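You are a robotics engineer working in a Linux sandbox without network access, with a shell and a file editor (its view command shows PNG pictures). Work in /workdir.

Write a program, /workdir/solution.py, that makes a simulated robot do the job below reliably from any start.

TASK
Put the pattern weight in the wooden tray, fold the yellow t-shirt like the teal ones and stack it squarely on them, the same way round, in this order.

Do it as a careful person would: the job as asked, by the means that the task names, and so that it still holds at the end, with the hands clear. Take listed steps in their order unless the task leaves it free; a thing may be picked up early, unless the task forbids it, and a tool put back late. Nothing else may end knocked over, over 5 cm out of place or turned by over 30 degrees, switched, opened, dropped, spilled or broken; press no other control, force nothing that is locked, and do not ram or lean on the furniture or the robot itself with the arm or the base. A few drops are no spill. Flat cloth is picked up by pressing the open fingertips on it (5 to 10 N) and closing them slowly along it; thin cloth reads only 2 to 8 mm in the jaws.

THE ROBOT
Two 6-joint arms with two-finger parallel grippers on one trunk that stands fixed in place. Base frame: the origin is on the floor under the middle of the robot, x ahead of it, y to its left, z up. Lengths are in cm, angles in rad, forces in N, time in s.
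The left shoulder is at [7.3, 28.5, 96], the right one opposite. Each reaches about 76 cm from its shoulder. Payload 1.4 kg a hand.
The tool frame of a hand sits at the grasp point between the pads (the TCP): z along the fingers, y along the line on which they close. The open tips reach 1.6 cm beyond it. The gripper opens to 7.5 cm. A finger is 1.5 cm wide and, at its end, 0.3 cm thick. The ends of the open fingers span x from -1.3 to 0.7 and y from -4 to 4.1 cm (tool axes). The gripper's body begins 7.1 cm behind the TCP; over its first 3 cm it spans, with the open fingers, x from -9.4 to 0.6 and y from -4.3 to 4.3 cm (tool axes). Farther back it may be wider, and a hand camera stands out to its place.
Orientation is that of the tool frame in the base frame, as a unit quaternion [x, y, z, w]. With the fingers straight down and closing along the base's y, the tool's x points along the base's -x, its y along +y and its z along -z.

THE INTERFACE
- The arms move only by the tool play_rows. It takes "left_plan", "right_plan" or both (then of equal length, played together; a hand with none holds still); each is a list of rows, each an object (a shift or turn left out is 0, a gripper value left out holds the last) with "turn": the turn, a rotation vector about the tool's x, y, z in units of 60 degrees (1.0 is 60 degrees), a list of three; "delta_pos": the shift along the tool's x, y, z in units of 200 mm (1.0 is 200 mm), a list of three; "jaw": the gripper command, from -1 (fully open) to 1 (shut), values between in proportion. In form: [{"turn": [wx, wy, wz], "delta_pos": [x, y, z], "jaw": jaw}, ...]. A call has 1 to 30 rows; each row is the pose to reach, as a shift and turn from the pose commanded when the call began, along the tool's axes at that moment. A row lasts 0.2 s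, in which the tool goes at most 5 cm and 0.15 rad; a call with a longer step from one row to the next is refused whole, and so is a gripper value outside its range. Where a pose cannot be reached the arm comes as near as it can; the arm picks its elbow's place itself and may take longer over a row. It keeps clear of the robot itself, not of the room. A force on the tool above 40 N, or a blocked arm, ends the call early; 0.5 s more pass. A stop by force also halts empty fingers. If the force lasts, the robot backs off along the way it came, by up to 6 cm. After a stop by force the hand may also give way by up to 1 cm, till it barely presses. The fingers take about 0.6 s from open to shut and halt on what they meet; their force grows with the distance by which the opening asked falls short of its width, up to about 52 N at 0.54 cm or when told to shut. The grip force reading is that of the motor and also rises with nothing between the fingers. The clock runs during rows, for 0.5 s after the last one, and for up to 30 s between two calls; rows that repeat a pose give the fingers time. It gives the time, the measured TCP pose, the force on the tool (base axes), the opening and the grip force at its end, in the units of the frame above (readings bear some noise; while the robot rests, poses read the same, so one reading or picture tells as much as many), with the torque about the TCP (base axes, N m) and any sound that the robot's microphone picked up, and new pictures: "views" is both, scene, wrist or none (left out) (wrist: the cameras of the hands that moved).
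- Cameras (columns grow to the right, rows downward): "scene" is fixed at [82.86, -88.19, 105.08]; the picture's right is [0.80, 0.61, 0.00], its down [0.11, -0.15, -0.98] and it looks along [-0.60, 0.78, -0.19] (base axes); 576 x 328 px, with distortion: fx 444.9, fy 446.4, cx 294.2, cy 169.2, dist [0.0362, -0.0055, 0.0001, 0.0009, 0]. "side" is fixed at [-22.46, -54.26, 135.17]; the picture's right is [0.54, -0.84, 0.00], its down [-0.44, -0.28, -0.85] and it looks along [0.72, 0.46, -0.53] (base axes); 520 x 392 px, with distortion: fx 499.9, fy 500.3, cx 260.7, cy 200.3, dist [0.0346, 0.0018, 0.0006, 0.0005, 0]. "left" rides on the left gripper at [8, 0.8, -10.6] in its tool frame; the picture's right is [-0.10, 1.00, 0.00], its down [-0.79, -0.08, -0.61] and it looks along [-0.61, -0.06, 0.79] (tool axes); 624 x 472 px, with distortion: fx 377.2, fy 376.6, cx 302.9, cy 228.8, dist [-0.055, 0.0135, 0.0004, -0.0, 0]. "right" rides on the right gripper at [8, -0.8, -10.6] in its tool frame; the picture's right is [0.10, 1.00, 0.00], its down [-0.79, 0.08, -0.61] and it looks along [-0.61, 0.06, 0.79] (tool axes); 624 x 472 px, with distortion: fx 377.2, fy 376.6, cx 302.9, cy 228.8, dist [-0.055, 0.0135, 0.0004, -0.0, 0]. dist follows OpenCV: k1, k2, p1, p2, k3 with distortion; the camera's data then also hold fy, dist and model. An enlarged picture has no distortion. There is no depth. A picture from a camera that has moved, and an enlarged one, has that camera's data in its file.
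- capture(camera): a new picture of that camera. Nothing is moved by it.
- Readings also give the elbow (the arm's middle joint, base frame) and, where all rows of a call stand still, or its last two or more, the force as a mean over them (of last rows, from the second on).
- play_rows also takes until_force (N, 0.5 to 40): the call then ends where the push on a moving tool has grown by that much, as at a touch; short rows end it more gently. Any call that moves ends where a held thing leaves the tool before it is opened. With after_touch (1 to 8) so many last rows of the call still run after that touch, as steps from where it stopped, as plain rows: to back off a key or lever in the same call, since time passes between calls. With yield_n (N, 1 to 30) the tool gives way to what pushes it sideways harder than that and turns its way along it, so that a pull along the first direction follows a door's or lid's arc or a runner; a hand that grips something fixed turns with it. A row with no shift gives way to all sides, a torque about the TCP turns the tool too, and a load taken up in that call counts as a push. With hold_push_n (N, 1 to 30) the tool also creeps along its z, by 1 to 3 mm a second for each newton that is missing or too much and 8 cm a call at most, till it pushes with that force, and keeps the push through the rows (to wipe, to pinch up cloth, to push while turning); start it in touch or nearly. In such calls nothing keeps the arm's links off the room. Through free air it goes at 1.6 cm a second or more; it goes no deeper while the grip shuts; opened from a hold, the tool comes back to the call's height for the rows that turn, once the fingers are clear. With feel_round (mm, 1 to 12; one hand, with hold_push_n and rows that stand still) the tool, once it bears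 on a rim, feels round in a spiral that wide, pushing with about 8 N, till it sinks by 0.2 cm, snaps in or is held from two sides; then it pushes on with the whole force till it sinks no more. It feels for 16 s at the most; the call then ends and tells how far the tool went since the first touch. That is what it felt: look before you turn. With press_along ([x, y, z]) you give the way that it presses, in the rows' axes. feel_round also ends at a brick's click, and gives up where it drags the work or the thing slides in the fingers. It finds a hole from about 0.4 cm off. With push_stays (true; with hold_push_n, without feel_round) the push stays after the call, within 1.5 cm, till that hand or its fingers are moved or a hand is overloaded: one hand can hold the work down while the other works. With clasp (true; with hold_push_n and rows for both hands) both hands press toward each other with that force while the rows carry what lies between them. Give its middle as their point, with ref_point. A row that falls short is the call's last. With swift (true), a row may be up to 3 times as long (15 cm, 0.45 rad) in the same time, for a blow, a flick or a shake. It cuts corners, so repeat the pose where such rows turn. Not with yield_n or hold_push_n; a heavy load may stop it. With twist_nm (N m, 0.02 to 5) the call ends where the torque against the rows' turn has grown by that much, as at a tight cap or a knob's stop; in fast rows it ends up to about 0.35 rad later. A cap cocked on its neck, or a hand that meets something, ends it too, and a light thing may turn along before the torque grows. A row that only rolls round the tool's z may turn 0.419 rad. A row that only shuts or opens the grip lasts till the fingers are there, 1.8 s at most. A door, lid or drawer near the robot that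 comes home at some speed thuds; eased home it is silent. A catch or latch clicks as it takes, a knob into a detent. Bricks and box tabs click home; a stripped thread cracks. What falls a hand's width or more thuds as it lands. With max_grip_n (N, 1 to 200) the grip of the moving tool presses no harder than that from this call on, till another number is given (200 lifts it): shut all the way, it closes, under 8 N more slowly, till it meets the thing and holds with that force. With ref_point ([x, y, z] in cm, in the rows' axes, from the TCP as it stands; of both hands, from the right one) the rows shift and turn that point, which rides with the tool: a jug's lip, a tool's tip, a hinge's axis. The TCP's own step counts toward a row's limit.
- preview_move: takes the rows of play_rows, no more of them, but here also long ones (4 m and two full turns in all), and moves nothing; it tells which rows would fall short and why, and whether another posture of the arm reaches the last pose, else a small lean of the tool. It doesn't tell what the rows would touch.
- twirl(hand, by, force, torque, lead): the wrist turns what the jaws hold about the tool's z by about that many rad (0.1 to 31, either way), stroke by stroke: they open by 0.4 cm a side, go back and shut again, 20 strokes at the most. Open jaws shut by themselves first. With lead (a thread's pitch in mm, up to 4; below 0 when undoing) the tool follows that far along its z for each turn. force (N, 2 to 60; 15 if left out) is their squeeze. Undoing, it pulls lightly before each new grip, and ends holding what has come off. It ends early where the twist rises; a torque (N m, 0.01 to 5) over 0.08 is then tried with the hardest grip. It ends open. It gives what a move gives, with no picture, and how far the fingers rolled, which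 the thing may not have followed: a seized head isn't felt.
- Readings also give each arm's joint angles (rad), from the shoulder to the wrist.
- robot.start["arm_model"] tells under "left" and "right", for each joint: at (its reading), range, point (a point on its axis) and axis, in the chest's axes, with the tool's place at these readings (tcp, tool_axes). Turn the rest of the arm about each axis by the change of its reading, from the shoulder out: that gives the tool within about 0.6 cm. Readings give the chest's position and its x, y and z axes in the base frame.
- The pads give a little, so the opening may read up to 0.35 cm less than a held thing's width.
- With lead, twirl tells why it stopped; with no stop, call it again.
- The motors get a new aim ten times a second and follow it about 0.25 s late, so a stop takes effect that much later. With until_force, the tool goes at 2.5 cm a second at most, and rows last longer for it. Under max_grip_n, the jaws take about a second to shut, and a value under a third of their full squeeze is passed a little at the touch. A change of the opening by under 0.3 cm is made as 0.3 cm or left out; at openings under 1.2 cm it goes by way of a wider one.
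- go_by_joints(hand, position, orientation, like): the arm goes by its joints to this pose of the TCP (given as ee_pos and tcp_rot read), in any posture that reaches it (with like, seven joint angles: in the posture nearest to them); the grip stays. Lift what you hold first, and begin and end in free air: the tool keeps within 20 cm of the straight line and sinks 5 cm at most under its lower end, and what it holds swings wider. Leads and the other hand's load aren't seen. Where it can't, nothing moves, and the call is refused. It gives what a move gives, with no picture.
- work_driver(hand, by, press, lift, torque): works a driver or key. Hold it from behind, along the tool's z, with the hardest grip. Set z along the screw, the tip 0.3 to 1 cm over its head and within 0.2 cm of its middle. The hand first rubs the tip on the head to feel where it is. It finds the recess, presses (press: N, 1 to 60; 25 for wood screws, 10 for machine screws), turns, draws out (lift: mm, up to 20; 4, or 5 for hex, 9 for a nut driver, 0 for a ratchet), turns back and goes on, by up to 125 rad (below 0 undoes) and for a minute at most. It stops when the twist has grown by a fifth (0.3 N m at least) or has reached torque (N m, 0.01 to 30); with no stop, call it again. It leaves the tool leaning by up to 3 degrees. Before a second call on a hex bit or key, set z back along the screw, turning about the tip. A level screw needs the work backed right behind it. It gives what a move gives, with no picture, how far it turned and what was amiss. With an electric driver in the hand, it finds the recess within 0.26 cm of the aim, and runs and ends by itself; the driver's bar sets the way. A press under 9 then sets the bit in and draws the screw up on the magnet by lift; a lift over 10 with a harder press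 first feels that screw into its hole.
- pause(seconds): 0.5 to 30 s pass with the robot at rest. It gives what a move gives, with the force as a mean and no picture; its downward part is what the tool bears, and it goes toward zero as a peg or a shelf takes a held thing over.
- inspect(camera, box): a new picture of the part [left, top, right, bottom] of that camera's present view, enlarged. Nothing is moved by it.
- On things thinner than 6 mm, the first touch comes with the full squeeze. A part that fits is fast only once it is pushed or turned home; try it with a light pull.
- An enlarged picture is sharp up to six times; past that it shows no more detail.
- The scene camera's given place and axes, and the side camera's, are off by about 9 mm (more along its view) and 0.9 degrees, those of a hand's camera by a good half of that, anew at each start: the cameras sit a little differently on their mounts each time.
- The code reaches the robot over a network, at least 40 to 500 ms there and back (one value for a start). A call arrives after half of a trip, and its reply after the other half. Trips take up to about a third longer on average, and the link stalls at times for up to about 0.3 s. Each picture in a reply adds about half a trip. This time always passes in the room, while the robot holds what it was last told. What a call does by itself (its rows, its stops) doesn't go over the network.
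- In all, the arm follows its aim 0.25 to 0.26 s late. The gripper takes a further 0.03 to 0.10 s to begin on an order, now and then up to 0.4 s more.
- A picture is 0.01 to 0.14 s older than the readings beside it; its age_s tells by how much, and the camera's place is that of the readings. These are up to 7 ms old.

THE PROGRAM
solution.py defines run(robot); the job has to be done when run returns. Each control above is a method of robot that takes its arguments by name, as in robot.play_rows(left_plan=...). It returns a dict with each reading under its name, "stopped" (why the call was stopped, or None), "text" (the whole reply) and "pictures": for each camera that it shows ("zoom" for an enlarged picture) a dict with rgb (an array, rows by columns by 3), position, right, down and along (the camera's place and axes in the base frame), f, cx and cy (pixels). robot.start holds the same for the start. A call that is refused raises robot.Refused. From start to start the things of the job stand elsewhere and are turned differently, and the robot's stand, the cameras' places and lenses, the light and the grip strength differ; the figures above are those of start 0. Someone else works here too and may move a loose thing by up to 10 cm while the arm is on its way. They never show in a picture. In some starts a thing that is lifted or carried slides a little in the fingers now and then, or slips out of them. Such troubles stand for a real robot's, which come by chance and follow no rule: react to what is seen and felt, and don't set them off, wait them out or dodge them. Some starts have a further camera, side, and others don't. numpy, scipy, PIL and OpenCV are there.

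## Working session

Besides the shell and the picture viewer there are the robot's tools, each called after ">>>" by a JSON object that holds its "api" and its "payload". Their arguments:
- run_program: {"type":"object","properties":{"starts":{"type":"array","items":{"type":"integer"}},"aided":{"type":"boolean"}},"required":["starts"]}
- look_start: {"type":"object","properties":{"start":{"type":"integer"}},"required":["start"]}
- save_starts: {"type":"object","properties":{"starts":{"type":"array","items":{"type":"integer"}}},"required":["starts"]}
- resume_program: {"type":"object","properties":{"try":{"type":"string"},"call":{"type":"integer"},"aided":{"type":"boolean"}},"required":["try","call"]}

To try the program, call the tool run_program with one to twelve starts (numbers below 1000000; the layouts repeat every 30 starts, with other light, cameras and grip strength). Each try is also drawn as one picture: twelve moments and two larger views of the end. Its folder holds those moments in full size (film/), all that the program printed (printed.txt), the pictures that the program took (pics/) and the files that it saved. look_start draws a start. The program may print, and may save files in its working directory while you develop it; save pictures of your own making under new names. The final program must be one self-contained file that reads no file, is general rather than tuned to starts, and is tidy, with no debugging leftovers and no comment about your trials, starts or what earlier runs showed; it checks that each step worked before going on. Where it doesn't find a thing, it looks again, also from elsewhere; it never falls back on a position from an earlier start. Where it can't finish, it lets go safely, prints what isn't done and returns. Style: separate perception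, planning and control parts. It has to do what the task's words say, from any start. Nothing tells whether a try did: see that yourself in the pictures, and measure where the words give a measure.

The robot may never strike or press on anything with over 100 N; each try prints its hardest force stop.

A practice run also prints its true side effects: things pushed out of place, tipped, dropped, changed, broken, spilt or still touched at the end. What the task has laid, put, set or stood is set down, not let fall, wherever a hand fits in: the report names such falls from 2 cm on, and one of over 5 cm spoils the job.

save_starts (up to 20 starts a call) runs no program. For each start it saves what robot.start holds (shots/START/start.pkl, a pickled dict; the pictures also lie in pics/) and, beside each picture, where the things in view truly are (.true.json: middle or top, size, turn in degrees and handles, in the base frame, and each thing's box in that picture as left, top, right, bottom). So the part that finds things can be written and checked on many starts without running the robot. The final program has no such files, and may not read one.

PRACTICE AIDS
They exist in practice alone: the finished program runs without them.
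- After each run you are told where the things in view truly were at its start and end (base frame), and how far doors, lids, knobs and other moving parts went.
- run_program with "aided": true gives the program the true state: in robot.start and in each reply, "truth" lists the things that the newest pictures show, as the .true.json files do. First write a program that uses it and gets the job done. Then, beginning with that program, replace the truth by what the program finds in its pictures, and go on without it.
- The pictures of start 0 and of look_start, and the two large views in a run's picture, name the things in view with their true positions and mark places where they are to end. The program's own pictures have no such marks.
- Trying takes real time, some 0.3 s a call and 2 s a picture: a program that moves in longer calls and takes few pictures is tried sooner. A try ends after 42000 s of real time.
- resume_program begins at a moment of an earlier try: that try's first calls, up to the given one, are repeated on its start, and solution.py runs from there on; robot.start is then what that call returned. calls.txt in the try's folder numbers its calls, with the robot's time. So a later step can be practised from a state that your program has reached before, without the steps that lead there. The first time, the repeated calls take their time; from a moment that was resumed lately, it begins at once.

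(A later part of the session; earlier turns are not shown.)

>>> {"api": "run_program", "payload": {"starts": [6,7,9,10,19,20,21,24,15,25,11,2], "aided": true}}

```text
start 6: the program ran to its end; ended at 302 s after 106 calls; force stops 0; side effects: none; picture: runs/008_start6/film.png
truly, at the start (base frame, cm): pattern weight middle [48.9, -9.1, 75.8], turned -154.0 degrees; wooden tray top [50.0, 32.5, 74.5], turned 90.0 degrees; yellow t-shirt middle [55.1, 7.0, 76.4], its own corners (two of the hem, then the upper outer ends) [[53.2, 9.0, 74.2], [48.6, 13.2, 74.3], [50.7, 14.2, 74.4], [61.0, 2.8, 74.1]], the middle of its top edge [54.9, 18.9, 74.2], 26% lying open; folded teal t-shirt middle [51.3, -36.9, 77.0], turned -126.0 degrees; folded teal t-shirt middle [51.4, -36.5, 75.0], turned -129.0 degrees; wooden tray middle [50.0, 32.5, 75.1], turned -90.0 degrees
truly, at the end (base frame, cm): pattern weight middle [49.0, 32.4, 76.3], turned -107.0 degrees; wooden tray top [50.0, 32.5, 74.5], turned 90.0 degrees; yellow t-shirt middle [40.5, 3.3, 74.9], its own corners (two of the hem, then the upper outer ends) [[56.8, -10.0, 74.2], [33.8, -14.7, 75.3], [27.2, 13.6, 75.1], [57.7, 7.5, 74.1]], the middle of its top edge [34.7, 1.8, 74.2], 57% lying open; folded teal t-shirt middle [51.3, -36.9, 77.0], turned -126.0 degrees; wooden tray middle [50.0, 32.5, 75.1], turned -90.0 degrees; folded teal t-shirt middle [51.4, -36.5, 75.0], turned -129.0 degrees
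0 2.5 low old 3 1.3 1.0 True
[(0.62, 41, 51), (0.61, 48, 68), (0.67, 32, 88), (0.57, 50, 105)]
real 1382

start 7: the program ran to its end; ended at 236 s after 98 calls; force stops 1, the hardest at 59 N; side effects: none; picture: runs/008_start7/film.png
truly, at the start (base frame, cm): pattern weight middle [27.9, -25.6, 75.8], turned -132.0 degrees; wooden tray top [35.0, 27.5, 74.5], turned 90.0 degrees; yellow t-shirt middle [35.6, -0.3, 76.4], its own corners (two of the hem, then the upper outer ends) [[33.2, 1.1, 74.2], [27.7, 3.8, 74.3], [29.3, 5.3, 74.4], [42.5, -2.6, 74.1]], the middle of its top edge [32.0, 11.1, 74.2], 26% lying open; wooden tray middle [35.0, 27.5, 75.1], turned -90.0 degrees; folded teal t-shirt middle [37.3, -49.0, 77.0], turned -53.0 degrees; folded teal t-shirt middle [37.2, -48.8, 75.0], turned -56.0 degrees
truly, at the end (base frame, cm): pattern weight middle [27.9, -25.6, 75.8], turned -132.0 degrees; wooden tray top [35.0, 27.5, 74.5], turned 90.0 degrees; yellow t-shirt middle [37.1, -2.3, 76.0], its own corners (two of the hem, then the upper outer ends) [[33.9, -0.4, 74.1], [28.2, 1.5, 74.2], [29.8, 3.3, 74.4], [44.0, -5.7, 74.2]], the middle of its top edge [34.1, 8.2, 74.2], 27% lying open; folded teal t-shirt middle [37.3, -49.0, 77.0], turned -53.0 degrees; folded teal t-shirt middle [37.2, -48.8, 75.0], turned -56.0 degrees; wooden tray middle [35.0, 27.5, 75.1], turned -90.0 degrees
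1 4.0 low old 3 1.3 1.0 True
Traceback (most recent call last):
  File "solution.py", line 1297, in devrun
    try: body(robot)
         ~~~~^^^^^^^
  File "solution.py", line 1389, in body
    b = Bench(robot); b.survey(); WeightStep(b).run()
                                  ~~~~~~~~~~~~~~~~~^^
  File "solution.py", line 1151, in run
    raise Unfinished('the pattern weight is not in the tray')
<run_path>.Unfinished: the pattern weight is not in the tray

real 261

start 9: the program ran to its end; ended at 281 s after 115 calls; force stops 0; side effects: none; picture: runs/008_start9/film.png
truly, at the start (base frame, cm): pattern weight middle [27.4, -25.1, 75.8], turned -168.0 degrees; wooden tray top [35.0, 17.5, 74.5], turned 90.0 degrees; yellow t-shirt middle [35.4, -7.8, 76.4], its own corners (two of the hem, then the upper outer ends) [[33.6, -5.6, 74.2], [29.3, -1.2, 74.3], [31.4, -0.3, 74.4], [41.1, -12.2, 74.1]], the middle of its top edge [35.8, 4.2, 74.2], 26% lying open; wooden tray middle [35.0, 17.5, 75.1], turned -90.0 degrees; folded teal t-shirt middle [40.6, -59.6, 77.0], turned -64.0 degrees; folded teal t-shirt middle [40.8, -58.7, 75.0], turned -67.0 degrees
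truly, at the end (base frame, cm): pattern weight middle [27.3, -25.3, 75.8], turned -168.0 degrees; wooden tray top [35.0, 17.5, 74.5], turned 90.0 degrees; yellow t-shirt middle [35.4, -7.8, 76.4], its own corners (two of the hem, then the upper outer ends) [[33.6, -5.6, 74.2], [29.3, -1.2, 74.3], [31.4, -0.3, 74.4], [41.1, -12.2, 74.1]], the middle of its top edge [35.8, 4.2, 74.2], 26% lying open; wooden tray middle [35.0, 17.5, 75.1], turned -90.0 degrees
2 2.5 high old 3 1.3 1.0 True
Traceback (most recent call last):
  File "solution.py", line 1297, in devrun
    try: body(robot)
         ~~~~^^^^^^^
  File "solution.py", line 1389, in body
    b = Bench(robot); b.survey(); WeightStep(b).run()
                                  ~~~~~~~~~~~~~~~~~^^
  File "solution.py", line 1151, in run
    raise Unfinished('the pattern weight is not in the tray')
<run_path>.Unfinished: the pattern weight is not in the tray

real 232

start 10: the program ran to its end; ended at 109 s after 47 calls; force stops 0; side effects: ct weight on the floor; ct weight was dropped, not set down; pattern weight was let fall 69 cm into its place; picture: runs/008_start10/film.png
truly, at the start (base frame, cm): pattern weight middle [37.5, -26.8, 75.8], turned -6.0 degrees; wooden tray top [35.0, 27.5, 74.5], turned 90.0 degrees; yellow t-shirt middle [40.2, -7.5, 76.4], its own corners (two of the hem, then the upper outer ends) [[39.0, -5.0, 74.2], [36.1, 0.4, 74.3], [38.3, 0.8, 74.4], [44.4, -13.3, 74.1]], the middle of its top edge [43.8, 3.9, 74.2], 26% lying open; wooden tray middle [35.0, 27.5, 75.1], turned -90.0 degrees; folded teal t-shirt middle [37.8, -44.9, 77.0], turned -73.0 degrees; folded teal t-shirt middle [38.1, -43.8, 75.0], turned -76.0 degrees
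truly, at the end (base frame, cm): pattern weight middle [25.2, -72.7, 1.8], turned -77.0 degrees; wooden tray top [35.0, 27.5, 74.5], turned 90.0 degrees; yellow t-shirt middle [40.2, -7.5, 76.4], its own corners (two of the hem, then the upper outer ends) [[39.0, -5.0, 74.2], [36.1, 0.4, 74.3], [38.3, 0.8, 74.4], [44.4, -13.3, 74.1]], the middle of its top edge [43.8, 3.9, 74.2], 26% lying open; wooden tray middle [35.0, 27.5, 75.1], turned -90.0 degrees
3 4.0 high old 3 1.3 1.0 True
Traceback (most recent call last):
  File "solution.py", line 1297, in devrun
    try: body(robot)
         ~~~~^^^^^^^
  File "solution.py", line 1389, in body
    b = Bench(robot); b.survey(); WeightStep(b).run()
                                  ~~~~~~~~~~~~~~~~~^^
  File "solution.py", line 1150, in run
    self.look_again()
    ~~~~~~~~~~~~~~~^^
  File "solution.py", line 1164, in look_again
    raise Unfinished('the pattern weight is lost from sight')
<run_path>.Unfinished: the pattern weight is lost from sight

real 115

start 19: the program ran to its end; ended at 277 s after 119 calls; force stops 0; side effects: none; picture: runs/008_start19/film.png
truly, at the start (base frame, cm): pattern weight middle [58.0, -25.7, 75.8], turned 80.0 degrees; wooden tray top [40.0, 22.5, 74.5], turned 90.0 degrees; yellow t-shirt middle [45.9, -5.0, 76.4], its own corners (two of the hem, then the upper outer ends) [[44.5, -2.6, 74.2], [41.1, 2.6, 74.3], [43.4, 3.1, 74.4], [50.5, -10.5, 74.1]], the middle of its top edge [48.6, 6.7, 74.2], 26% lying open; wooden tray middle [40.0, 22.5, 75.1], turned -90.0 degrees; folded teal t-shirt middle [49.5, -50.2, 77.0], turned -85.0 degrees; folded teal t-shirt middle [50.0, -49.5, 75.0], turned -88.0 degrees
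truly, at the end (base frame, cm): pattern weight middle [39.0, 23.1, 76.3], turned 159.0 degrees; wooden tray top [40.0, 22.5, 74.5], turned 90.0 degrees; yellow t-shirt middle [39.5, 10.9, 76.0], its own corners (two of the hem, then the upper outer ends) [[38.0, 7.1, 74.1], [45.3, 18.6, 76.2], [32.8, 14.6, 74.1], [51.4, 11.3, 76.9]], the middle of its top edge [33.1, 8.0, 77.9], 26% lying open; wooden tray middle [40.0, 22.5, 75.1], turned -90.0 degrees; beeswax middle [74.0, 27.0, 75.1], turned 90.0 degrees
4 2.5 low res 3 1.3 1.0 True
 anchor
    self.take(self.robot.go_by_joints(hand=hand, position=goal[0].tolist(),
              ~~~~~~~~~~~~~~~~~~~~~~~^^^^^^^^^^^^^^^^^^^^^^^^^^^^^^^^^^^^^^
                                      orientation=Rotation.from_matrix(goal[1]).as_quat().tolist()))
                                      ^^^^^^^^^^^^^^^^^^^^^^^^^^^^^^^^^^^^^^^^^^^^^^^^^^^^^^^^^^^^^
           ~~~~~~~~~~~~^^
Refused: it found no way there; nothing moved

real 1020

start 20: the program ran to its end; ended at 301 s after 129 calls; force stops 1, the hardest at 71 N; side effects: ct tray was pushed out of place; picture: runs/008_start20/film.png
truly, at the start (base frame, cm): pattern weight middle [38.7, -33.4, 75.8], turned -123.0 degrees; wooden tray top [35.0, 17.5, 74.5], turned 90.0 degrees; yellow t-shirt middle [39.4, -9.4, 76.4], its own corners (two of the hem, then the upper outer ends) [[38.2, -6.9, 74.2], [35.0, -1.5, 74.3], [37.3, -1.1, 74.4], [43.8, -15.0, 74.1]], the middle of its top edge [42.7, 2.2, 74.2], 26% lying open; wooden tray middle [35.0, 17.5, 75.1], turned -90.0 degrees; folded teal t-shirt middle [42.0, -55.5, 77.0], turned -101.0 degrees; folded teal t-shirt middle [42.5, -55.1, 75.0], turned -103.0 degrees
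truly, at the end (base frame, cm): pattern weight middle [30.0, 24.8, 76.3], turned -60.0 degrees; wooden tray top [31.3, 24.3, 74.5], turned 95.0 degrees; yellow t-shirt middle [35.8, -7.4, 74.9], its own corners (two of the hem, then the upper outer ends) [[54.0, -20.7, 74.8], [49.8, 4.9, 74.2], [28.4, 4.8, 77.3], [35.1, -23.7, 76.5]], the middle of its top edge [33.8, -3.9, 74.6], 63% lying open; wooden tray middle [31.3, 24.3, 75.1], turned -85.0 degrees; beeswax middle [69.0, 22.0, 75.1], turned 90.0 degrees
5 4.0 low res 3 1.3 1.0 True
+ 30], {key: value for key, value in options.items() if last or key != 'views'})
    ~~~~~~~~~^^^^^^^^^^^^^^^^^^^^^^^^^^^^^^^^^^^^^^^^^^^^^^^^^^^^^^^^^^^^^^^^^^^^^^^^^^^^^^^^^^^^^^^^^^^^^^^^^^
  File "solution.py", line 1277, in send
    DEV.moved = list(rows[0][0]); _send(self, rows, options)
                                  ~~~~~^^^^^^^^^^^^^^^^^^^^^
  File "solution.py", line 1002, in send
    raise Blocked(why)
<run_path>.Blocked: stopped in row 8 (left hand): the force on the tool passed its limit at 71 N (the readings are from after the stop); the commanded pose is now the measured one

real 1120

start 21: the program ran to its end; ended at 128 s after 55 calls; force stops 0; side effects: ct weight on the floor; ct weight was dropped, not set down; pattern weight was let fall 70 cm into its place; picture: runs/008_start21/film.png
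truly, at the start (base frame, cm): pattern weight middle [31.0, -17.0, 75.8], turned 32.0 degrees; wooden tray top [45.0, 27.5, 74.5], turned 90.0 degrees; yellow t-shirt middle [48.7, 0.9, 76.4], its own corners (two of the hem, then the upper outer ends) [[47.1, 3.1, 74.2], [43.0, 7.8, 74.3], [45.2, 8.6, 74.4], [54.1, -3.9, 74.1]], the middle of its top edge [49.9, 12.8, 74.2], 26% lying open; wooden tray middle [45.0, 27.5, 75.1], turned -90.0 degrees; folded teal t-shirt middle [47.7, -47.8, 77.0], turned -97.0 degrees
truly, at the end (base frame, cm): pattern weight middle [32.8, -78.1, 1.8], turned -17.0 degrees; wooden tray top [45.0, 27.5, 74.5], turned 90.0 degrees; yellow t-shirt middle [48.7, 0.9, 76.4], its own corners (two of the hem, then the upper outer ends) [[47.1, 3.1, 74.2], [43.0, 7.8, 74.3], [45.2, 8.6, 74.4], [54.1, -3.9, 74.1]], the middle of its top edge [49.9, 12.8, 74.2], 26% lying open; wooden tray middle [45.0, 27.5, 75.1], turned -90.0 degrees; snap box middle [41.5, -113.3, 75.6], turned -87.0 degrees
6 2.5 high res 3 1.3 1.0 True
e in poses if pose))):
       ~~~~~~~~~~~~^^^^^^^^^^^^^^^^^^^^^^^^^^^^^^^^^^^^^^^^^^^^^^^^^^^^^^^^^^^^^^^
  File "solution.py", line 1197, in pick_up
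    arms.go(above(12), JAW_OPEN)
    ~~~~~~~^^^^^^^^^^^^^^^^^^^^^
  File "solution.py", line 1027, in go
    self.travel({hand: self.reach.eased(hand, pose) for hand, pose in poses.items()}, opening, **options)
                       ~~~~~~~~~~~~~~~~^^^^^^^^^^^^
  File "solution.py", line 762, in eased
    raise Unfinished(f'the {hand} hand cannot reach {np.round(pose.tip)}')
<run_path>.Unfinished: the right hand cannot reach [  40. -111.   86.]

real 130

start 24: the program ran to its end; ended at 294 s after 117 calls; force stops 0; side effects: none; picture: runs/008_start24/film.png
truly, at the start (base frame, cm): pattern weight middle [42.3, -24.1, 75.8], turned -41.0 degrees; wooden tray top [40.0, 22.5, 74.5], turned 90.0 degrees; yellow t-shirt middle [43.2, -4.5, 76.4], its own corners (two of the hem, then the upper outer ends) [[40.9, -2.8, 74.2], [35.6, 0.3, 74.3], [37.4, 1.8, 74.4], [49.8, -7.4, 74.1]], the middle of its top edge [40.6, 7.2, 74.2], 26% lying open; wooden tray middle [40.0, 22.5, 75.1], turned -90.0 degrees; folded teal t-shirt middle [45.9, -51.3, 77.0], turned -67.0 degrees; folded teal t-shirt middle [46.2, -50.2, 75.0], turned -70.0 degrees
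truly, at the end (base frame, cm): pattern weight middle [39.3, 23.8, 76.3], turned 34.0 degrees; wooden tray top [39.9, 22.6, 74.5], turned 90.0 degrees; yellow t-shirt middle [43.9, -6.2, 74.8], its own corners (two of the hem, then the upper outer ends) [[38.0, -20.8, 74.7], [34.6, 0.7, 75.6], [51.9, 6.7, 75.0], [56.4, -17.5, 77.9]], the middle of its top edge [57.5, 0.1, 74.2], 65% lying open; wooden tray middle [39.9, 22.6, 75.1], turned -90.0 degrees; folded teal t-shirt middle [45.9, -51.3, 77.0], turned -67.0 degrees; folded teal t-shirt middle [46.2, -50.2, 75.0], turned -70.0 degrees
7 4.0 high res 3 1.3 1.0 True
[(0.66, 47, 68), (0.63, 41, 84), (0.73, 31, 101), (0.65, 49, 116)]
real 1053

start 15: the program ran to its end; ended at 230 s after 104 calls; force stops 0; side effects: none; picture: runs/008_start15/film.png
truly, at the start (base frame, cm): pattern weight middle [37.9, -25.5, 75.8], turned 90.0 degrees; wooden tray top [45.0, 22.5, 74.5], turned 90.0 degrees; yellow t-shirt middle [41.9, -11.3, 76.4], its own corners (two of the hem, then the upper outer ends) [[40.0, -9.3, 74.2], [35.3, -5.3, 74.3], [37.3, -4.2, 74.4], [47.9, -15.2, 74.1]], the middle of its top edge [41.4, 0.7, 74.2], 27% lying open; wooden tray middle [45.0, 22.5, 75.1], turned -90.0 degrees; folded teal t-shirt middle [46.2, -53.2, 77.0], turned -60.0 degrees; folded teal t-shirt middle [46.2, -52.5, 75.0], turned -62.0 degrees
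truly, at the end (base frame, cm): pattern weight middle [44.6, 22.8, 76.3], turned 174.0 degrees; wooden tray top [45.0, 22.5, 74.5], turned 90.0 degrees; yellow t-shirt middle [46.0, 8.3, 75.6], its own corners (two of the hem, then the upper outer ends) [[48.9, 11.2, 78.1], [32.6, 6.6, 76.0], [49.7, 14.2, 76.4], [46.2, 1.8, 74.1]], the middle of its top edge [47.0, 17.6, 76.5], 32% lying open; wooden tray middle [45.0, 22.5, 75.1], turned -90.0 degrees; beeswax middle [79.0, 27.0, 75.1], turned 90.0 degrees
8 2.5 low res 1 1.3 1.0 True
n.py", line 984, in play
    self.send(rows[first:first + 30], {key: value for key, value in options.items() if last or key != 'views'})
    ~~~~~~~~~^^^^^^^^^^^^^^^^^^^^^^^^^^^^^^^^^^^^^^^^^^^^^^^^^^^^^^^^^^^^^^^^^^^^^^^^^^^^^^^^^^^^^^^^^^^^^^^^^^
  File "solution.py", line 1277, in send
    DEV.moved = list(rows[0][0]); _send(self, rows, options)
                                  ~~~~~^^^^^^^^^^^^^^^^^^^^^
  File "solution.py", line 1002, in send
    raise Blocked(why)
<run_path>.Blocked: stopped in row 5 (right hand): the held thing left the tool; the commanded pose is now the measured one

real 869

start 25: the program ran to its end; ended at 307 s after 123 calls; force stops 0; side effects: none; picture: runs/008_start25/film.png
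truly, at the start (base frame, cm): pattern weight middle [36.4, -32.6, 75.8], turned -33.0 degrees; wooden tray top [45.0, 22.5, 74.5], turned 90.0 degrees; yellow t-shirt middle [53.9, -4.4, 76.4], its own corners (two of the hem, then the upper outer ends) [[52.1, -2.3, 74.2], [47.7, 1.9, 74.3], [49.7, 2.9, 74.4], [59.7, -8.7, 74.1]], the middle of its top edge [54.0, 7.6, 74.2], 26% lying open; wooden tray middle [45.0, 22.5, 75.1], turned -90.0 degrees
truly, at the end (base frame, cm): pattern weight middle [45.0, 22.6, 76.3], turned 63.0 degrees; wooden tray top [45.0, 22.5, 74.5], turned 90.0 degrees; yellow t-shirt middle [38.2, -12.4, 75.3], its own corners (two of the hem, then the upper outer ends) [[55.3, -16.6, 74.2], [47.8, -6.9, 75.3], [32.1, -3.3, 76.5], [36.2, -20.1, 75.7]], the middle of its top edge [36.0, -11.2, 75.2], 46% lying open; wooden tray middle [45.0, 22.5, 75.1], turned -90.0 degrees; folded teal t-shirt middle [57.0, -53.0, 77.0], turned -91.0 degrees; folded teal t-shirt middle [57.6, -52.5, 75.0], turned -93.0 degrees; beeswax middle [79.0, 27.0, 75.1], turned 90.0 degrees
9 4.0 low res 1 1.3 1.0 True
, in play
    self.send(rows[first:first + 30], {key: value for key, value in options.items() if last or key != 'views'})
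    ~~~~~~~~~^^^^^^^^^^^^^^^^^^^^^^^^^^^^^^^^^^^^^^^^^^^^^^^^^^^^^^^^^^^^^^^^^^^^^^^^^^^^^^^^^^^^^^^^^^^^^^^^^^
  File "solution.py", line 1277, in send
    DEV.moved = list(rows[0][0]); _send(self, rows, options)
                                  ~~~~~^^^^^^^^^^^^^^^^^^^^^
  File "solution.py", line 1002, in send
    raise Blocked(why)
<run_path>.Blocked: stopped in row 1 (left hand): the arm was blocked (arm near the other arm); the commanded pose is now the measured one

real 1066

start 11: the program ran to its end; ended at 292 s after 122 calls; force stops 0; side effects: none; picture: runs/008_start11/film.png
truly, at the start (base frame, cm): pattern weight middle [48.1, -22.6, 75.8], turned -79.0 degrees; wooden tray top [50.0, 22.5, 74.5], turned 90.0 degrees; yellow t-shirt middle [46.4, -7.7, 76.4], its own corners (two of the hem, then the upper outer ends) [[45.1, -5.2, 74.2], [41.8, 0.0, 74.3], [44.1, 0.5, 74.4], [51.0, -13.2, 74.1]], the middle of its top edge [49.4, 3.9, 74.2], 26% lying open; wooden tray middle [50.0, 22.5, 75.1], turned -90.0 degrees; folded teal t-shirt middle [49.6, -43.9, 77.0], turned -91.0 degrees; folded teal t-shirt middle [50.2, -43.4, 75.0], turned -94.0 degrees
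truly, at the end (base frame, cm): pattern weight middle [46.0, 22.4, 76.3], turned -5.0 degrees; wooden tray top [50.0, 22.5, 74.5], turned 90.0 degrees; yellow t-shirt middle [47.1, -6.3, 74.8], its own corners (two of the hem, then the upper outer ends) [[37.9, -23.1, 74.4], [39.0, 1.4, 74.6], [54.3, 6.9, 75.5], [61.9, -20.8, 74.5]], the middle of its top edge [56.0, -1.4, 74.2], 67% lying open; wooden tray middle [50.0, 22.5, 75.1], turned -90.0 degrees; folded teal t-shirt middle [49.6, -43.9, 77.0], turned -91.0 degrees; folded teal t-shirt middle [50.2, -43.4, 75.0], turned -94.0 degrees
10 2.5 high res 1 1.3 1.0 True
[(0.66, 43, 69), (0.59, 39, 86), (0.68, 33, 104), (0.67, 50, 121)]
real 1048

start 2: the program ran to its end; ended at 283 s after 98 calls; force stops 0; side effects: none; picture: runs/008_start2/film.png
truly, at the start (base frame, cm): pattern weight middle [36.9, -20.4, 75.8], turned 16.0 degrees; wooden tray top [45.0, 17.5, 74.5], turned 90.0 degrees; yellow t-shirt middle [53.7, -11.4, 76.4], its own corners (two of the hem, then the upper outer ends) [[51.8, -9.3, 74.2], [47.2, -5.2, 74.3], [49.3, -4.1, 74.4], [59.6, -15.5, 74.1]], the middle of its top edge [53.4, 0.6, 74.2], 26% lying open; wooden tray middle [45.0, 17.5, 75.1], turned -90.0 degrees; folded teal t-shirt middle [41.6, -48.9, 77.0], turned -71.0 degrees; folded teal t-shirt middle [41.9, -47.9, 75.0], turned -73.0 degrees
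truly, at the end (base frame, cm): pattern weight middle [43.5, 18.2, 76.3], turned 57.0 degrees; wooden tray top [45.0, 17.5, 74.5], turned 90.0 degrees; yellow t-shirt middle [46.1, -11.9, 74.6], its own corners (two of the hem, then the upper outer ends) [[38.2, -26.6, 75.7], [30.6, -5.4, 74.5], [54.1, 3.4, 75.6], [59.2, -28.4, 75.0]], the middle of its top edge [62.3, -6.6, 74.2], 78% lying open; folded teal t-shirt middle [41.6, -48.9, 77.0], turned -71.0 degrees; wooden tray middle [45.0, 17.5, 75.1], turned -90.0 degrees; folded teal t-shirt middle [41.9, -47.9, 75.0], turned -73.0 degrees
11 4.0 high res 1 1.3 1.0 True
[(0.59, 41, 49), (0.56, 41, 64), (0.76, 25, 82), (0.78, 70, 97)]
real 1236
```

```bash
cd /workdir; ls; ls runs; ls dev dev/src; wc -l dev/src/*.py dev/*.py; ls runs/008_start6 | head -50
```

```text
dev
pics
runs
shots
solution.py
start0
tmp
002_start1
004_start10
005_start11
005_start14
005_start19
006_start10
006_start19
006_start20
006_start24
006_start7
006_start9
007_start0
007_start1
007_start17
007_start18
007_start23
007_start27
007_start28
007_start29
007_start4
007_start6
007_start7
007_start9
008_start10
008_start11
008_start15
008_start19
008_start2
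008_start20
008_start21
008_start24
008_start25
008_start6
008_start7
008_start9
dev:
a1.py
a2.py
a3.py
ba0.py
ba1.py
ba2.py
ba3.py
base.py
build.sh
c1.py
c2.py
c3.py
c4.py
chk.py
e1.py
e2.py
e3.py
e4.py
fake.py
harness.py
kin0.py
lay.py
lib.py
mont.py
ortho.py
show.py
src
sv0.py
sv1.py
t0.py
t1.py
t2.py
t3.py
t4.py
x1.py
x2.py

dev/src:
a_head.py
b_kin.py
c_calib.py
d_map.py
e_shirt.py
f_plan.py
g_ctrl.py
h_job.py
    18 dev/src/a_head.py
   148 dev/src/b_kin.py
   170 dev/src/c_calib.py
   269 dev/src/d_map.py
    55 dev/src/e_shirt.py
   245 dev/src/f_plan.py
   154 dev/src/g_ctrl.py
   186 dev/src/h_job.py
    20 dev/a1.py
    12 dev/a2.py
    26 dev/a3.py
    53 dev/ba0.py
    39 dev/ba1.py
    47 dev/ba2.py
    58 dev/ba3.py
   145 dev/base.py
    22 dev/c1.py
    22 dev/c2.py
    24 dev/c3.py
    21 dev/c4.py
    16 dev/chk.py
    35 dev/e1.py
    37 dev/e2.py
    92 dev/e3.py
    35 dev/e4.py
    46 dev/fake.py
    55 dev/harness.py
    18 dev/kin0.py
    20 dev/lay.py
     5 dev/lib.py
    14 dev/mont.py
    25 dev/ortho.py
    18 dev/show.py
    12 dev/sv0.py
    40 dev/sv1.py
    24 dev/t0.py
     8 dev/t1.py
    11 dev/t2.py
    19 dev/t3.py
    11 dev/t4.py
     4 dev/x1.py
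   102 dev/x2.py
  2381 total
calls.txt
ch01_heap.pkl
ch01_heap.png
ch02_r0.pkl
ch02_r0.png
ch03_r1.pkl
ch03_r1.png
ch04_r2.pkl
ch04_r2.png
ch05_r3.pkl
ch05_r3.png
film
film.png
log.txt
pics
printed.txt
solution.py
survey.pkl
```

```bash
cd /workdir/dev; cat src/a_head.py src/b_kin.py src/f_plan.py
```

```text
"""Put the pattern weight in its tray, fold the yellow t-shirt and stack it on the teal ones.

Parts: geometry, perception (calibration, table map, things, shirt), planning, control and the job.
Lengths are in cm, angles in rad, and places in the robot's base frame.
"""
import itertools
import math
from dataclasses import dataclass

import cv2
import numpy as np
from scipy import ndimage, optimize, sparse
from scipy.spatial.transform import Rotation

HANDS = ('left', 'right')
SIDE = {'left': 1.0, 'right': -1.0}
TABLE_Z = 74.0
UP = np.array([0.0, 0.0, 1.0])


# ======================================================================================
# Geometry and arm kinematics
# ======================================================================================

SHOULDER = {hand: np.array([6.0, 30.0 * SIDE[hand], 96.0]) for hand in HANDS}
UPPER_ARM, FOREARM, WRIST = 26.4, (24.5, 6.0), 7.4
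WRIST_TO_TCP = np.array([4.4, 0.0, 16.63])
JOINT_LOW = np.array([-2.58, -1.535, 0.035, -1.535, -1.535, -2.059])
JOINT_HIGH = np.array([2.58, 2.059, 3.054, 1.535, 1.535, 2.059])
TOOL_AT_ZERO = np.array([[0.0, 0.0, 1.0], [0.0, 1.0, 0.0], [-1.0, 0.0, 0.0]])
TOOL_DOWN = np.diag([-1.0, 1.0, -1.0])
TIP_Z = 1.6
JAW_OPEN = 7.5


def other_hand(hand):
    return 'right' if hand == 'left' else 'left'


def rot_x(a):
    c, s = math.cos(a), math.sin(a)
    return np.array([[1, 0, 0], [0, c, -s], [0, s, c]])


def rot_y(a):
    c, s = math.cos(a), math.sin(a)
    return np.array([[c, 0, s], [0, 1, 0], [-s, 0, c]])


def rot_z(a):
    c, s = math.cos(a), math.sin(a)
    return np.array([[c, -s, 0], [s, c, 0], [0, 0, 1]])


def rot_vec(vector):
    return cv2.Rodrigues(np.asarray(vector, float))[0]


def turn_between(first, second):
    """The rotation vector from one orientation to another, in the axes of the first."""
    return Rotation.from_matrix(first.T @ second).as_rotvec()


def heading(angle):
    return np.array([math.cos(angle), math.sin(angle)])


def bearing(vector):
    return math.atan2(vector[1], vector[0])


def length(vector):
    return float(np.linalg.norm(vector))


def unit(vector):
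    return np.asarray(vector, float) / max(length(vector), 1e-9)


def wrap(angle, period=2 * math.pi):
    return (angle + period / 2) % period - period / 2


def ease(s):
    return s * s * (3 - 2 * s)


def at_height(xy, height):
    """The point so far above the table."""
    return np.array([xy[0], xy[1], TABLE_Z + height])


@dataclass
class Frame:
    """A place and a direction on the table; local x is ahead and local y to the left."""
    origin: np.ndarray
    angle: float

    def world(self, local):
        return self.origin + np.asarray(local, float) @ rot_z(self.angle)[:2, :2].T

    def local(self, world):
        return (np.asarray(world, float) - self.origin) @ rot_z(self.angle)[:2, :2]


def arm_points(hand, q):
    """Tool place and axes, and the shoulder, elbow, forearm end and wrist, at joint angles q."""
    base = rot_z(q[0])
    shoulder = SHOULDER[hand] + 2.0 * base[:, 0]
    elbow = shoulder + UPPER_ARM * (base @ rot_y(q[1]))[:, 2]
    forearm_end = elbow + base @ rot_y(q[1] + q[2] - math.pi / 2) @ (FOREARM[0], 0, FOREARM[1])
    pitched = base @ rot_y(q[1] + q[2] + q[3] - math.pi / 2)
    wrist = forearm_end + WRIST * pitched[:, 0]
    axes = pitched @ rot_z(q[4]) @ rot_x(q[5]) @ TOOL_AT_ZERO
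    return wrist + axes @ WRIST_TO_TCP, axes, np.array([shoulder, elbow, forearm_end, wrist])


def forward(hand, q):
    return arm_points(hand, q)[:2]


def inverse(hand, place, axes):
    """Joint angles for a tool pose, or None where it is out of reach."""
    wrist = place - axes @ WRIST_TO_TCP - SHOULDER[hand]
    azimuth = bearing(wrist)
    hand_turn = rot_z(-azimuth) @ axes @ TOOL_AT_ZERO.T
    pitch = math.atan2(-hand_turn[2, 0], hand_turn[0, 0])
    out = math.hypot(wrist[0], wrist[1]) - 2.0 - WRIST * math.cos(pitch)
    up = wrist[2] + WRIST * math.sin(pitch)
    forearm = math.hypot(*FOREARM)
    cosine = (out * out + up * up - UPPER_ARM ** 2 - forearm ** 2) / (2 * UPPER_ARM * forearm)
    if abs(cosine) > 1:
        return None
    bend = math.acos(cosine)
    lift = math.atan2(out, up) - math.atan2(forearm * math.sin(bend), UPPER_ARM + forearm * cosine)
    elbow = bend + bearing(FOREARM)
    return np.array([azimuth, lift, elbow, pitch - lift - elbow + math.pi / 2,
                     math.asin(min(1.0, max(-1.0, hand_turn[1, 0]))),
                     math.atan2(-hand_turn[1, 2], hand_turn[1, 1])])


def joint_margin(q):
    """How far the joints are from their limits and the elbow from being stretched."""
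    if q is None:
        return -1.0
    return min((q - JOINT_LOW).min(), (JOINT_HIGH - q).min(), q[2] - bearing(FOREARM) - 0.25)


def read_joints(reply, hand):
    j, side = reply[hand + '_joint angles'], SIDE[hand]
    return np.array([-side * j[0], j[1], j[3], j[4], side * (j[5] - math.pi / 2), -side * j[6]])


def arm_balls(hand, q):
    """Centres and radii of balls that cover the arm, its gripper and its camera."""
    place, axes, (shoulder, elbow, forearm_end, wrist) = arm_points(hand, q)
    links = np.vstack([np.linspace(shoulder, elbow, 5), np.linspace(elbow, forearm_end, 6)[1:], wrist])
    tool = np.array([[0, 0, -0.5], [-1.5, 0, -4], [-4.4, 0, -9], [-4.4, 5, -8], [-4.4, -5, -8], [2, 0, -12], [8, 0, -11]])
    radii = [5.0] * 10 + [4.5] + [1.8, 3.5, 5.0, 3.5, 3.5, 2.5, 3.0]
    return np.vstack([links, place + tool @ axes.T]), np.array(radii)


def arm_gap(q_left, q_right):
    """The free distance between the two arms."""
    (a, ra), (b, rb) = arm_balls('left', q_left), arm_balls('right', q_right)
    return float((np.linalg.norm(a[:, None] - b, axis=2) - ra[:, None] - rb).min())


# ======================================================================================
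# Planning: tool poses, paths and viewpoints
# ======================================================================================

class Unfinished(Exception):
    """A step of the job cannot be done."""


def mirrored(hand, degrees):
    """Joint angles from a posture given for both arms alike, with the azimuth counted inward."""
    side = SIDE[hand]
    return np.radians(degrees) * (-side, 1, 1, 1, side, side)


REST = (0, -25, 118, 70, 0, 0)
SURVEY = (((20, 20, 90, 65, 0, 0), (-20, 20, 90, 65, 0, 0)),
          ((60, 20, 100, 80, 60, 35), (-40, 20, 70, 80, 0, 105)),
          ((70, 0, 85, 80, 40, 105), (-30, 0, 95, 80, 45, 80)),
          ((35, 35, 70, 75, -10, -50), (-40, 0, 85, 80, -20, -105)),
          ((35, 20, 60, 80, -40, -105), (-35, 0, 100, 80, -50, -70)),
          ((10, 10, 65, 80, -55, -105), (-20, 0, 70, 80, -60, -105)),
          ((-10, 0, 100, 80, -20, -105), (20, 20, 60, 80, -40, -105)),
          ((-5, 10, 100, 60, -30, -70), (20, 35, 70, 75, -10, -50)),
          ((15, 45, 55, 55, 15, 20), (50, 20, 100, 80, 55, 45)),
          ((5, 0, 100, 80, 0, 0), (65, 0, 85, 80, 50, 105)),
          ((28, 0, 100, 80, 40, 70), (15, 45, 55, 55, 15, 20)))
MAX_TILT = math.radians(42)


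@dataclass
class Pose:
    """Where the fingertips are and how the tool is turned.

    The fingers lean by tilt toward the direction yaw; they close across it, and level unless there is a lean.
    """
    tip: np.ndarray
    yaw: float
    tilt: float
    lean: float = 0.0

    def axes(self):
        return rot_z(self.yaw) @ rot_y(-self.tilt) @ TOOL_DOWN @ rot_x(self.lean)

    def moved(self, shift):
        return Pose(self.tip + shift, self.yaw, self.tilt, self.lean)

    def toward(self, other, share):
        return Pose(*(a + share * (b - a) for a, b in zip(vars(self).values(), vars(other).values())))


class Reach:
    """Finds joint angles and tool orientations for the calibrated arms."""

    def __init__(self, models):
        self.models = models

    def joints(self, hand, pose):
        axes = pose.axes()
        return self.models[hand].joints(pose.tip - TIP_Z * axes[:, 2], axes)

    def pose(self, hand, q):
        place, axes = self.models[hand].tool(q, 0)
        yaw, tilt, lean = Rotation.from_matrix(axes @ TOOL_DOWN).as_euler('ZYX')
        return Pose(place + TIP_Z * axes[:, 2], yaw, -tilt, -lean)

    def margin(self, hand, pose):
        return joint_margin(self.joints(hand, pose))

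    @staticmethod
    def outward(hand, place):
        return bearing(place[:2] - SHOULDER[hand][:2])

    def upright(self, hand, tip, yaw=None, rises=(0.0,), least=0.0, most=MAX_TILT):
        """The least tilted pose at this place that can also be raised by the given heights, or None."""
        yaw = self.outward(hand, tip) if yaw is None else yaw
        for tilt in np.arange(least, most + 1e-6, 0.02):
            pose = Pose(np.array(tip, float), yaw, tilt)
            if all(self.margin(hand, pose.moved(rise * UP)) > 0.07 for rise in rises):
                return pose
        return None

    def across(self, hand, tip, closing, rises=(0.0,), slack=0.5):
        """An upright pose whose fingers close along this direction, give or take the slack, or None."""
        outward = self.outward(hand, tip)
        nearest = outward + wrap(closing + math.pi / 2 - outward, math.pi)
        options = []
        for turn in np.linspace(0, 1, 6) * np.clip(outward - nearest, -slack, slack):
            pose = self.upright(hand, tip, nearest + turn, rises)
            if pose:
                options.append((pose.tilt + 0.7 * abs(turn), pose))
        return min(options, key=lambda option: option[0])[1] if options else None

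    def eased(self, hand, pose):
        """Joint angles for a pose in free air, with the tool turned as little as it takes to get there."""
        outward = pose.yaw + wrap(self.outward(hand, pose.tip) - pose.yaw)
        for share in np.linspace(0, 1, 41):
            q = self.joints(hand, pose.toward(Pose(pose.tip, outward, max(pose.tilt, 1.5)), share))
            if joint_margin(q) > 0.03:
                return q
        raise Unfinished(f'the {hand} hand cannot reach {np.round(pose.tip)}')


def lowest_point(hand, q):
    centres, radii = arm_balls(hand, q)
    return (centres[:, 2] - radii).min() - TABLE_Z


def joint_path(starts, goals, clearance):
    """An eased path of joint angles per hand, raised where it would dip toward the table."""
    steps = 2
    for hand, goal in goals.items():
        way = length(forward(hand, goal)[0] - forward(hand, starts[hand])[0])
        steps = max(steps, math.ceil(way / 6), math.ceil(length(goal - starts[hand]) / 0.24))
    paths = {}
    for hand, goal in goals.items():
        floor = min(clearance, lowest_point(hand, goal), lowest_point(hand, starts[hand]))
        paths[hand] = []
        for i in range(steps):
            q = starts[hand] + ease((i + 1) / steps) * (goal - starts[hand])
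            for _ in range(30):
                if lowest_point(hand, q) > floor - 0.01:
                    break
                q = q - (0, 0.015, 0.005, 0, 0, 0)
            paths[hand].append(q)
    return paths


def least_gap(starts, paths):
    steps = len(next(iter(paths.values())))
    return min(arm_gap(*(paths[hand][i] if hand in paths else starts[hand] for hand in HANDS)) for i in range(steps))


class Viewpoints:
    """Chooses arm postures from which the hand cameras see given places well."""

    def __init__(self, eyes, allowed):
        self.eyes, self.options = eyes, []
        rests = {hand: mirrored(hand, REST) for hand in HANDS}
        postures = itertools.product(range(-50, 81, 10), ((0, 65), (0, 85), (0, 100), (20, 50), (20, 70), (20, 90), (40, 40), (40, 60), (55, 35)),
                                     (60, 80), range(-60, 61, 20), (-105, -70, -35, 0, 35, 70, 105))
        for (azimuth, arm, *wrist), hand in itertools.product(postures, HANDS):
            q = mirrored(hand, (azimuth, *arm, *wrist))
            place, axes = eyes.models[hand].tool(q, 0)
            shift, turn = eyes.mounts[hand]
            if (axes @ turn)[2, 2] < -0.8 and place[2] > TABLE_Z + 18 and allowed(arm_balls(hand, q)[0][10:]):
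                if arm_gap(*{**rests, hand: q}.values()) > 5:
                    self.options.append((hand, q, place + axes @ shift, axes @ turn))
        self.places, self.axes = (np.array([option[i] for option in self.options]) for i in (2, 3))
        self.is_left = np.array([option[0] == 'left' for option in self.options])

    def quality(self, points):
        """How well each option sees each point, from 0 to 1."""
        offsets = points - self.places[:, None]
        local, distance = offsets @ self.axes, np.linalg.norm(offsets, axis=-1)
        visible = np.zeros(distance.shape, bool)
        for hand, own in zip(HANDS, (self.is_left, ~self.is_left)):
            free = np.pad(~grown(self.eyes.grippers[hand], 16)[10:-10, 10:-10], 10)
            pixels = (local[own] / np.maximum(local[own][..., 2:], 1e-3)) @ self.eyes.lenses[hand].T
            visible[own] = free[np.clip(pixels[..., 1], 0, free.shape[0] - 1).astype(int),
                                np.clip(pixels[..., 0], 0, free.shape[1] - 1).astype(int)]
        return visible * np.clip((-offsets[..., 2] / distance - 0.6) / 0.4, 0, 1) * np.minimum(1, 42 / distance)

    def choose(self, centre, radius, count, hands=HANDS):
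        """So many postures, from different places, that together cover this disc on the table."""
        grid = np.array(list(itertools.product(np.linspace(-1, 1, 13), repeat=2)))
        points = np.array([at_height(centre + radius * g, 1.0) for g in grid if length(g) <= 1.01])
        quality = self.quality(points) * np.array([option[0] in hands for option in self.options])[:, None]
        covered, fresh, chosen = np.zeros(len(points)), np.ones(len(quality)), []
        for _ in range(count):
            best = int(np.argmax(fresh * ((1 - np.exp(-1.5 * quality)) @ np.exp(-1.5 * covered))))
            covered += quality[best]
            fresh *= np.clip(np.linalg.norm(self.places - self.places[best], axis=1) / 9, 0, 1)
            chosen.append(self.options[best][:2])
        return chosen


def reach_distance(hand, places):
    return np.linalg.norm(np.asarray(places)[..., :2] - SHOULDER[hand][:2], axis=-1)


class Terrain:
    """A coarse grid of the table, for carrying something low and around what lies there."""
    STEP = 2.0

    def __init__(self, table, obstacles):
        """Each obstacle is a function that gives the distance to it, and its height."""
        self.places = np.stack(np.meshgrid(np.arange(10, 80, self.STEP), np.arange(-70, 60, self.STEP), indexing='ij'), -1)
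        self.edge = table.local(self.places)[..., 0]
        distances = np.array([distance(self.places) for distance, _ in obstacles])
        self.room = np.minimum(distances.min(0), self.edge)
        self.heights = np.max([height * np.clip((7.5 - d) / 3, 0, 1) for d, (_, height) in zip(distances, obstacles)], axis=0)

    def cell(self, place):
        return int(np.linalg.norm(self.places - place, axis=-1).argmin())

    def handover(self, start):
        """A free spot that both hands reach with ease."""
        far = np.max([reach_distance(hand, self.places) for hand in HANDS], axis=0)
        cost = np.maximum(far, 50) + 0.15 * np.linalg.norm(self.places - start, axis=-1) + 6 * np.maximum(7 - self.room, 0)
        return self.places.reshape(-1, 2)[cost.argmin()]

    def route(self, hand, start, goal):
        """Places from start to goal, and the height that has to be cleared at each."""
        out = reach_distance(hand, self.places)
        cost = (1 + 2 * self.heights + 5 * np.maximum(4 - self.edge, 0) + 3 * np.maximum(out - 59, 0) + 3 * np.maximum(24 - out, 0)).ravel()
        index = np.arange(cost.size).reshape(out.shape)
        links = [(index[:-1], index[1:], 1.0), (index[:, :-1], index[:, 1:], 1.0),
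                 (index[:-1, :-1], index[1:, 1:], 1.41), (index[:-1, 1:], index[1:, :-1], 1.41)]
        a, b, size = (np.concatenate([np.broadcast_to(link[i], link[0].shape).ravel() for link in links]) for i in range(3))
        graph = sparse.csr_matrix((size * (cost[a] + cost[b]), (a, b)), shape=(cost.size,) * 2)
        previous = sparse.csgraph.dijkstra(graph, directed=False, indices=self.cell(goal), return_predecessors=True)[1]
        cells = [self.cell(start)]
        while previous[cells[-1]] >= 0:
            cells.append(previous[cells[-1]])
        places = np.vstack([start, start, self.places.reshape(-1, 2)[cells[1:-1]], goal, goal])
        places[1:-1] = ndimage.uniform_filter1d(places, 3, axis=0)[1:-1]
        return places, self.heights.ravel()[[self.cell(place) for place in places]]


def choose_site(table, obstacles):
    """Where to spread the shirt: a frame at the middle of its near end that points along it."""
    body = np.array(list(itertools.product(np.linspace(-1, PATTERN.LENGTH + 1, 8), np.linspace(-14, 14, 7))))
    sleeves = np.array(list(itertools.product((10, 17, 24), (-22, -18, 18, 22))))
    best = []
    for x, y, angle in itertools.product(np.arange(22, 46, 1.0), np.arange(-30, 31, 1.5), np.radians(np.arange(-50, 51, 10))):
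        site = Frame(np.array([x, y]), angle)
        far = max(reach_distance(hand, site.world([(PATTERN.LENGTH - 3, 9 * SIDE[hand]), (22, 0), (0, -12 * SIDE[hand])])).max() for hand in HANDS)
        near = min(reach_distance(hand, site.world((0, 11 * SIDE[hand]))) for hand in HANDS)
        cost = far + 1.5 * max(28 - near, 0) + 3 * abs(angle)
        for points, weight in ((site.world(body), 8.0), (site.world(sleeves), 3.0)):
            room = min(table.local(points)[:, 0].min(), *(box.distance(points).min() for box in obstacles))
            cost += weight * max(1.5 - room, 0)
        best.append((cost, site))
    return min(best, key=lambda option: option[0])[1]


def far_corners(patch):
    """Two points of a heap that stick out and lie far apart."""
    points, _ = patch.rim(0.5)
    around = cv2.filter2D(patch.mask.astype(np.float32), -1, disc(3.5 * patch.chart.scale) / disc(3.5 * patch.chart.scale).sum())
    sharp = 0.5 - patch.chart.sample(around, points)
    score = np.linalg.norm(points[:, None] - points, axis=-1) + 25 * (sharp[:, None] + sharp)
    return points[list(np.unravel_index(score.argmax(), score.shape))]
```

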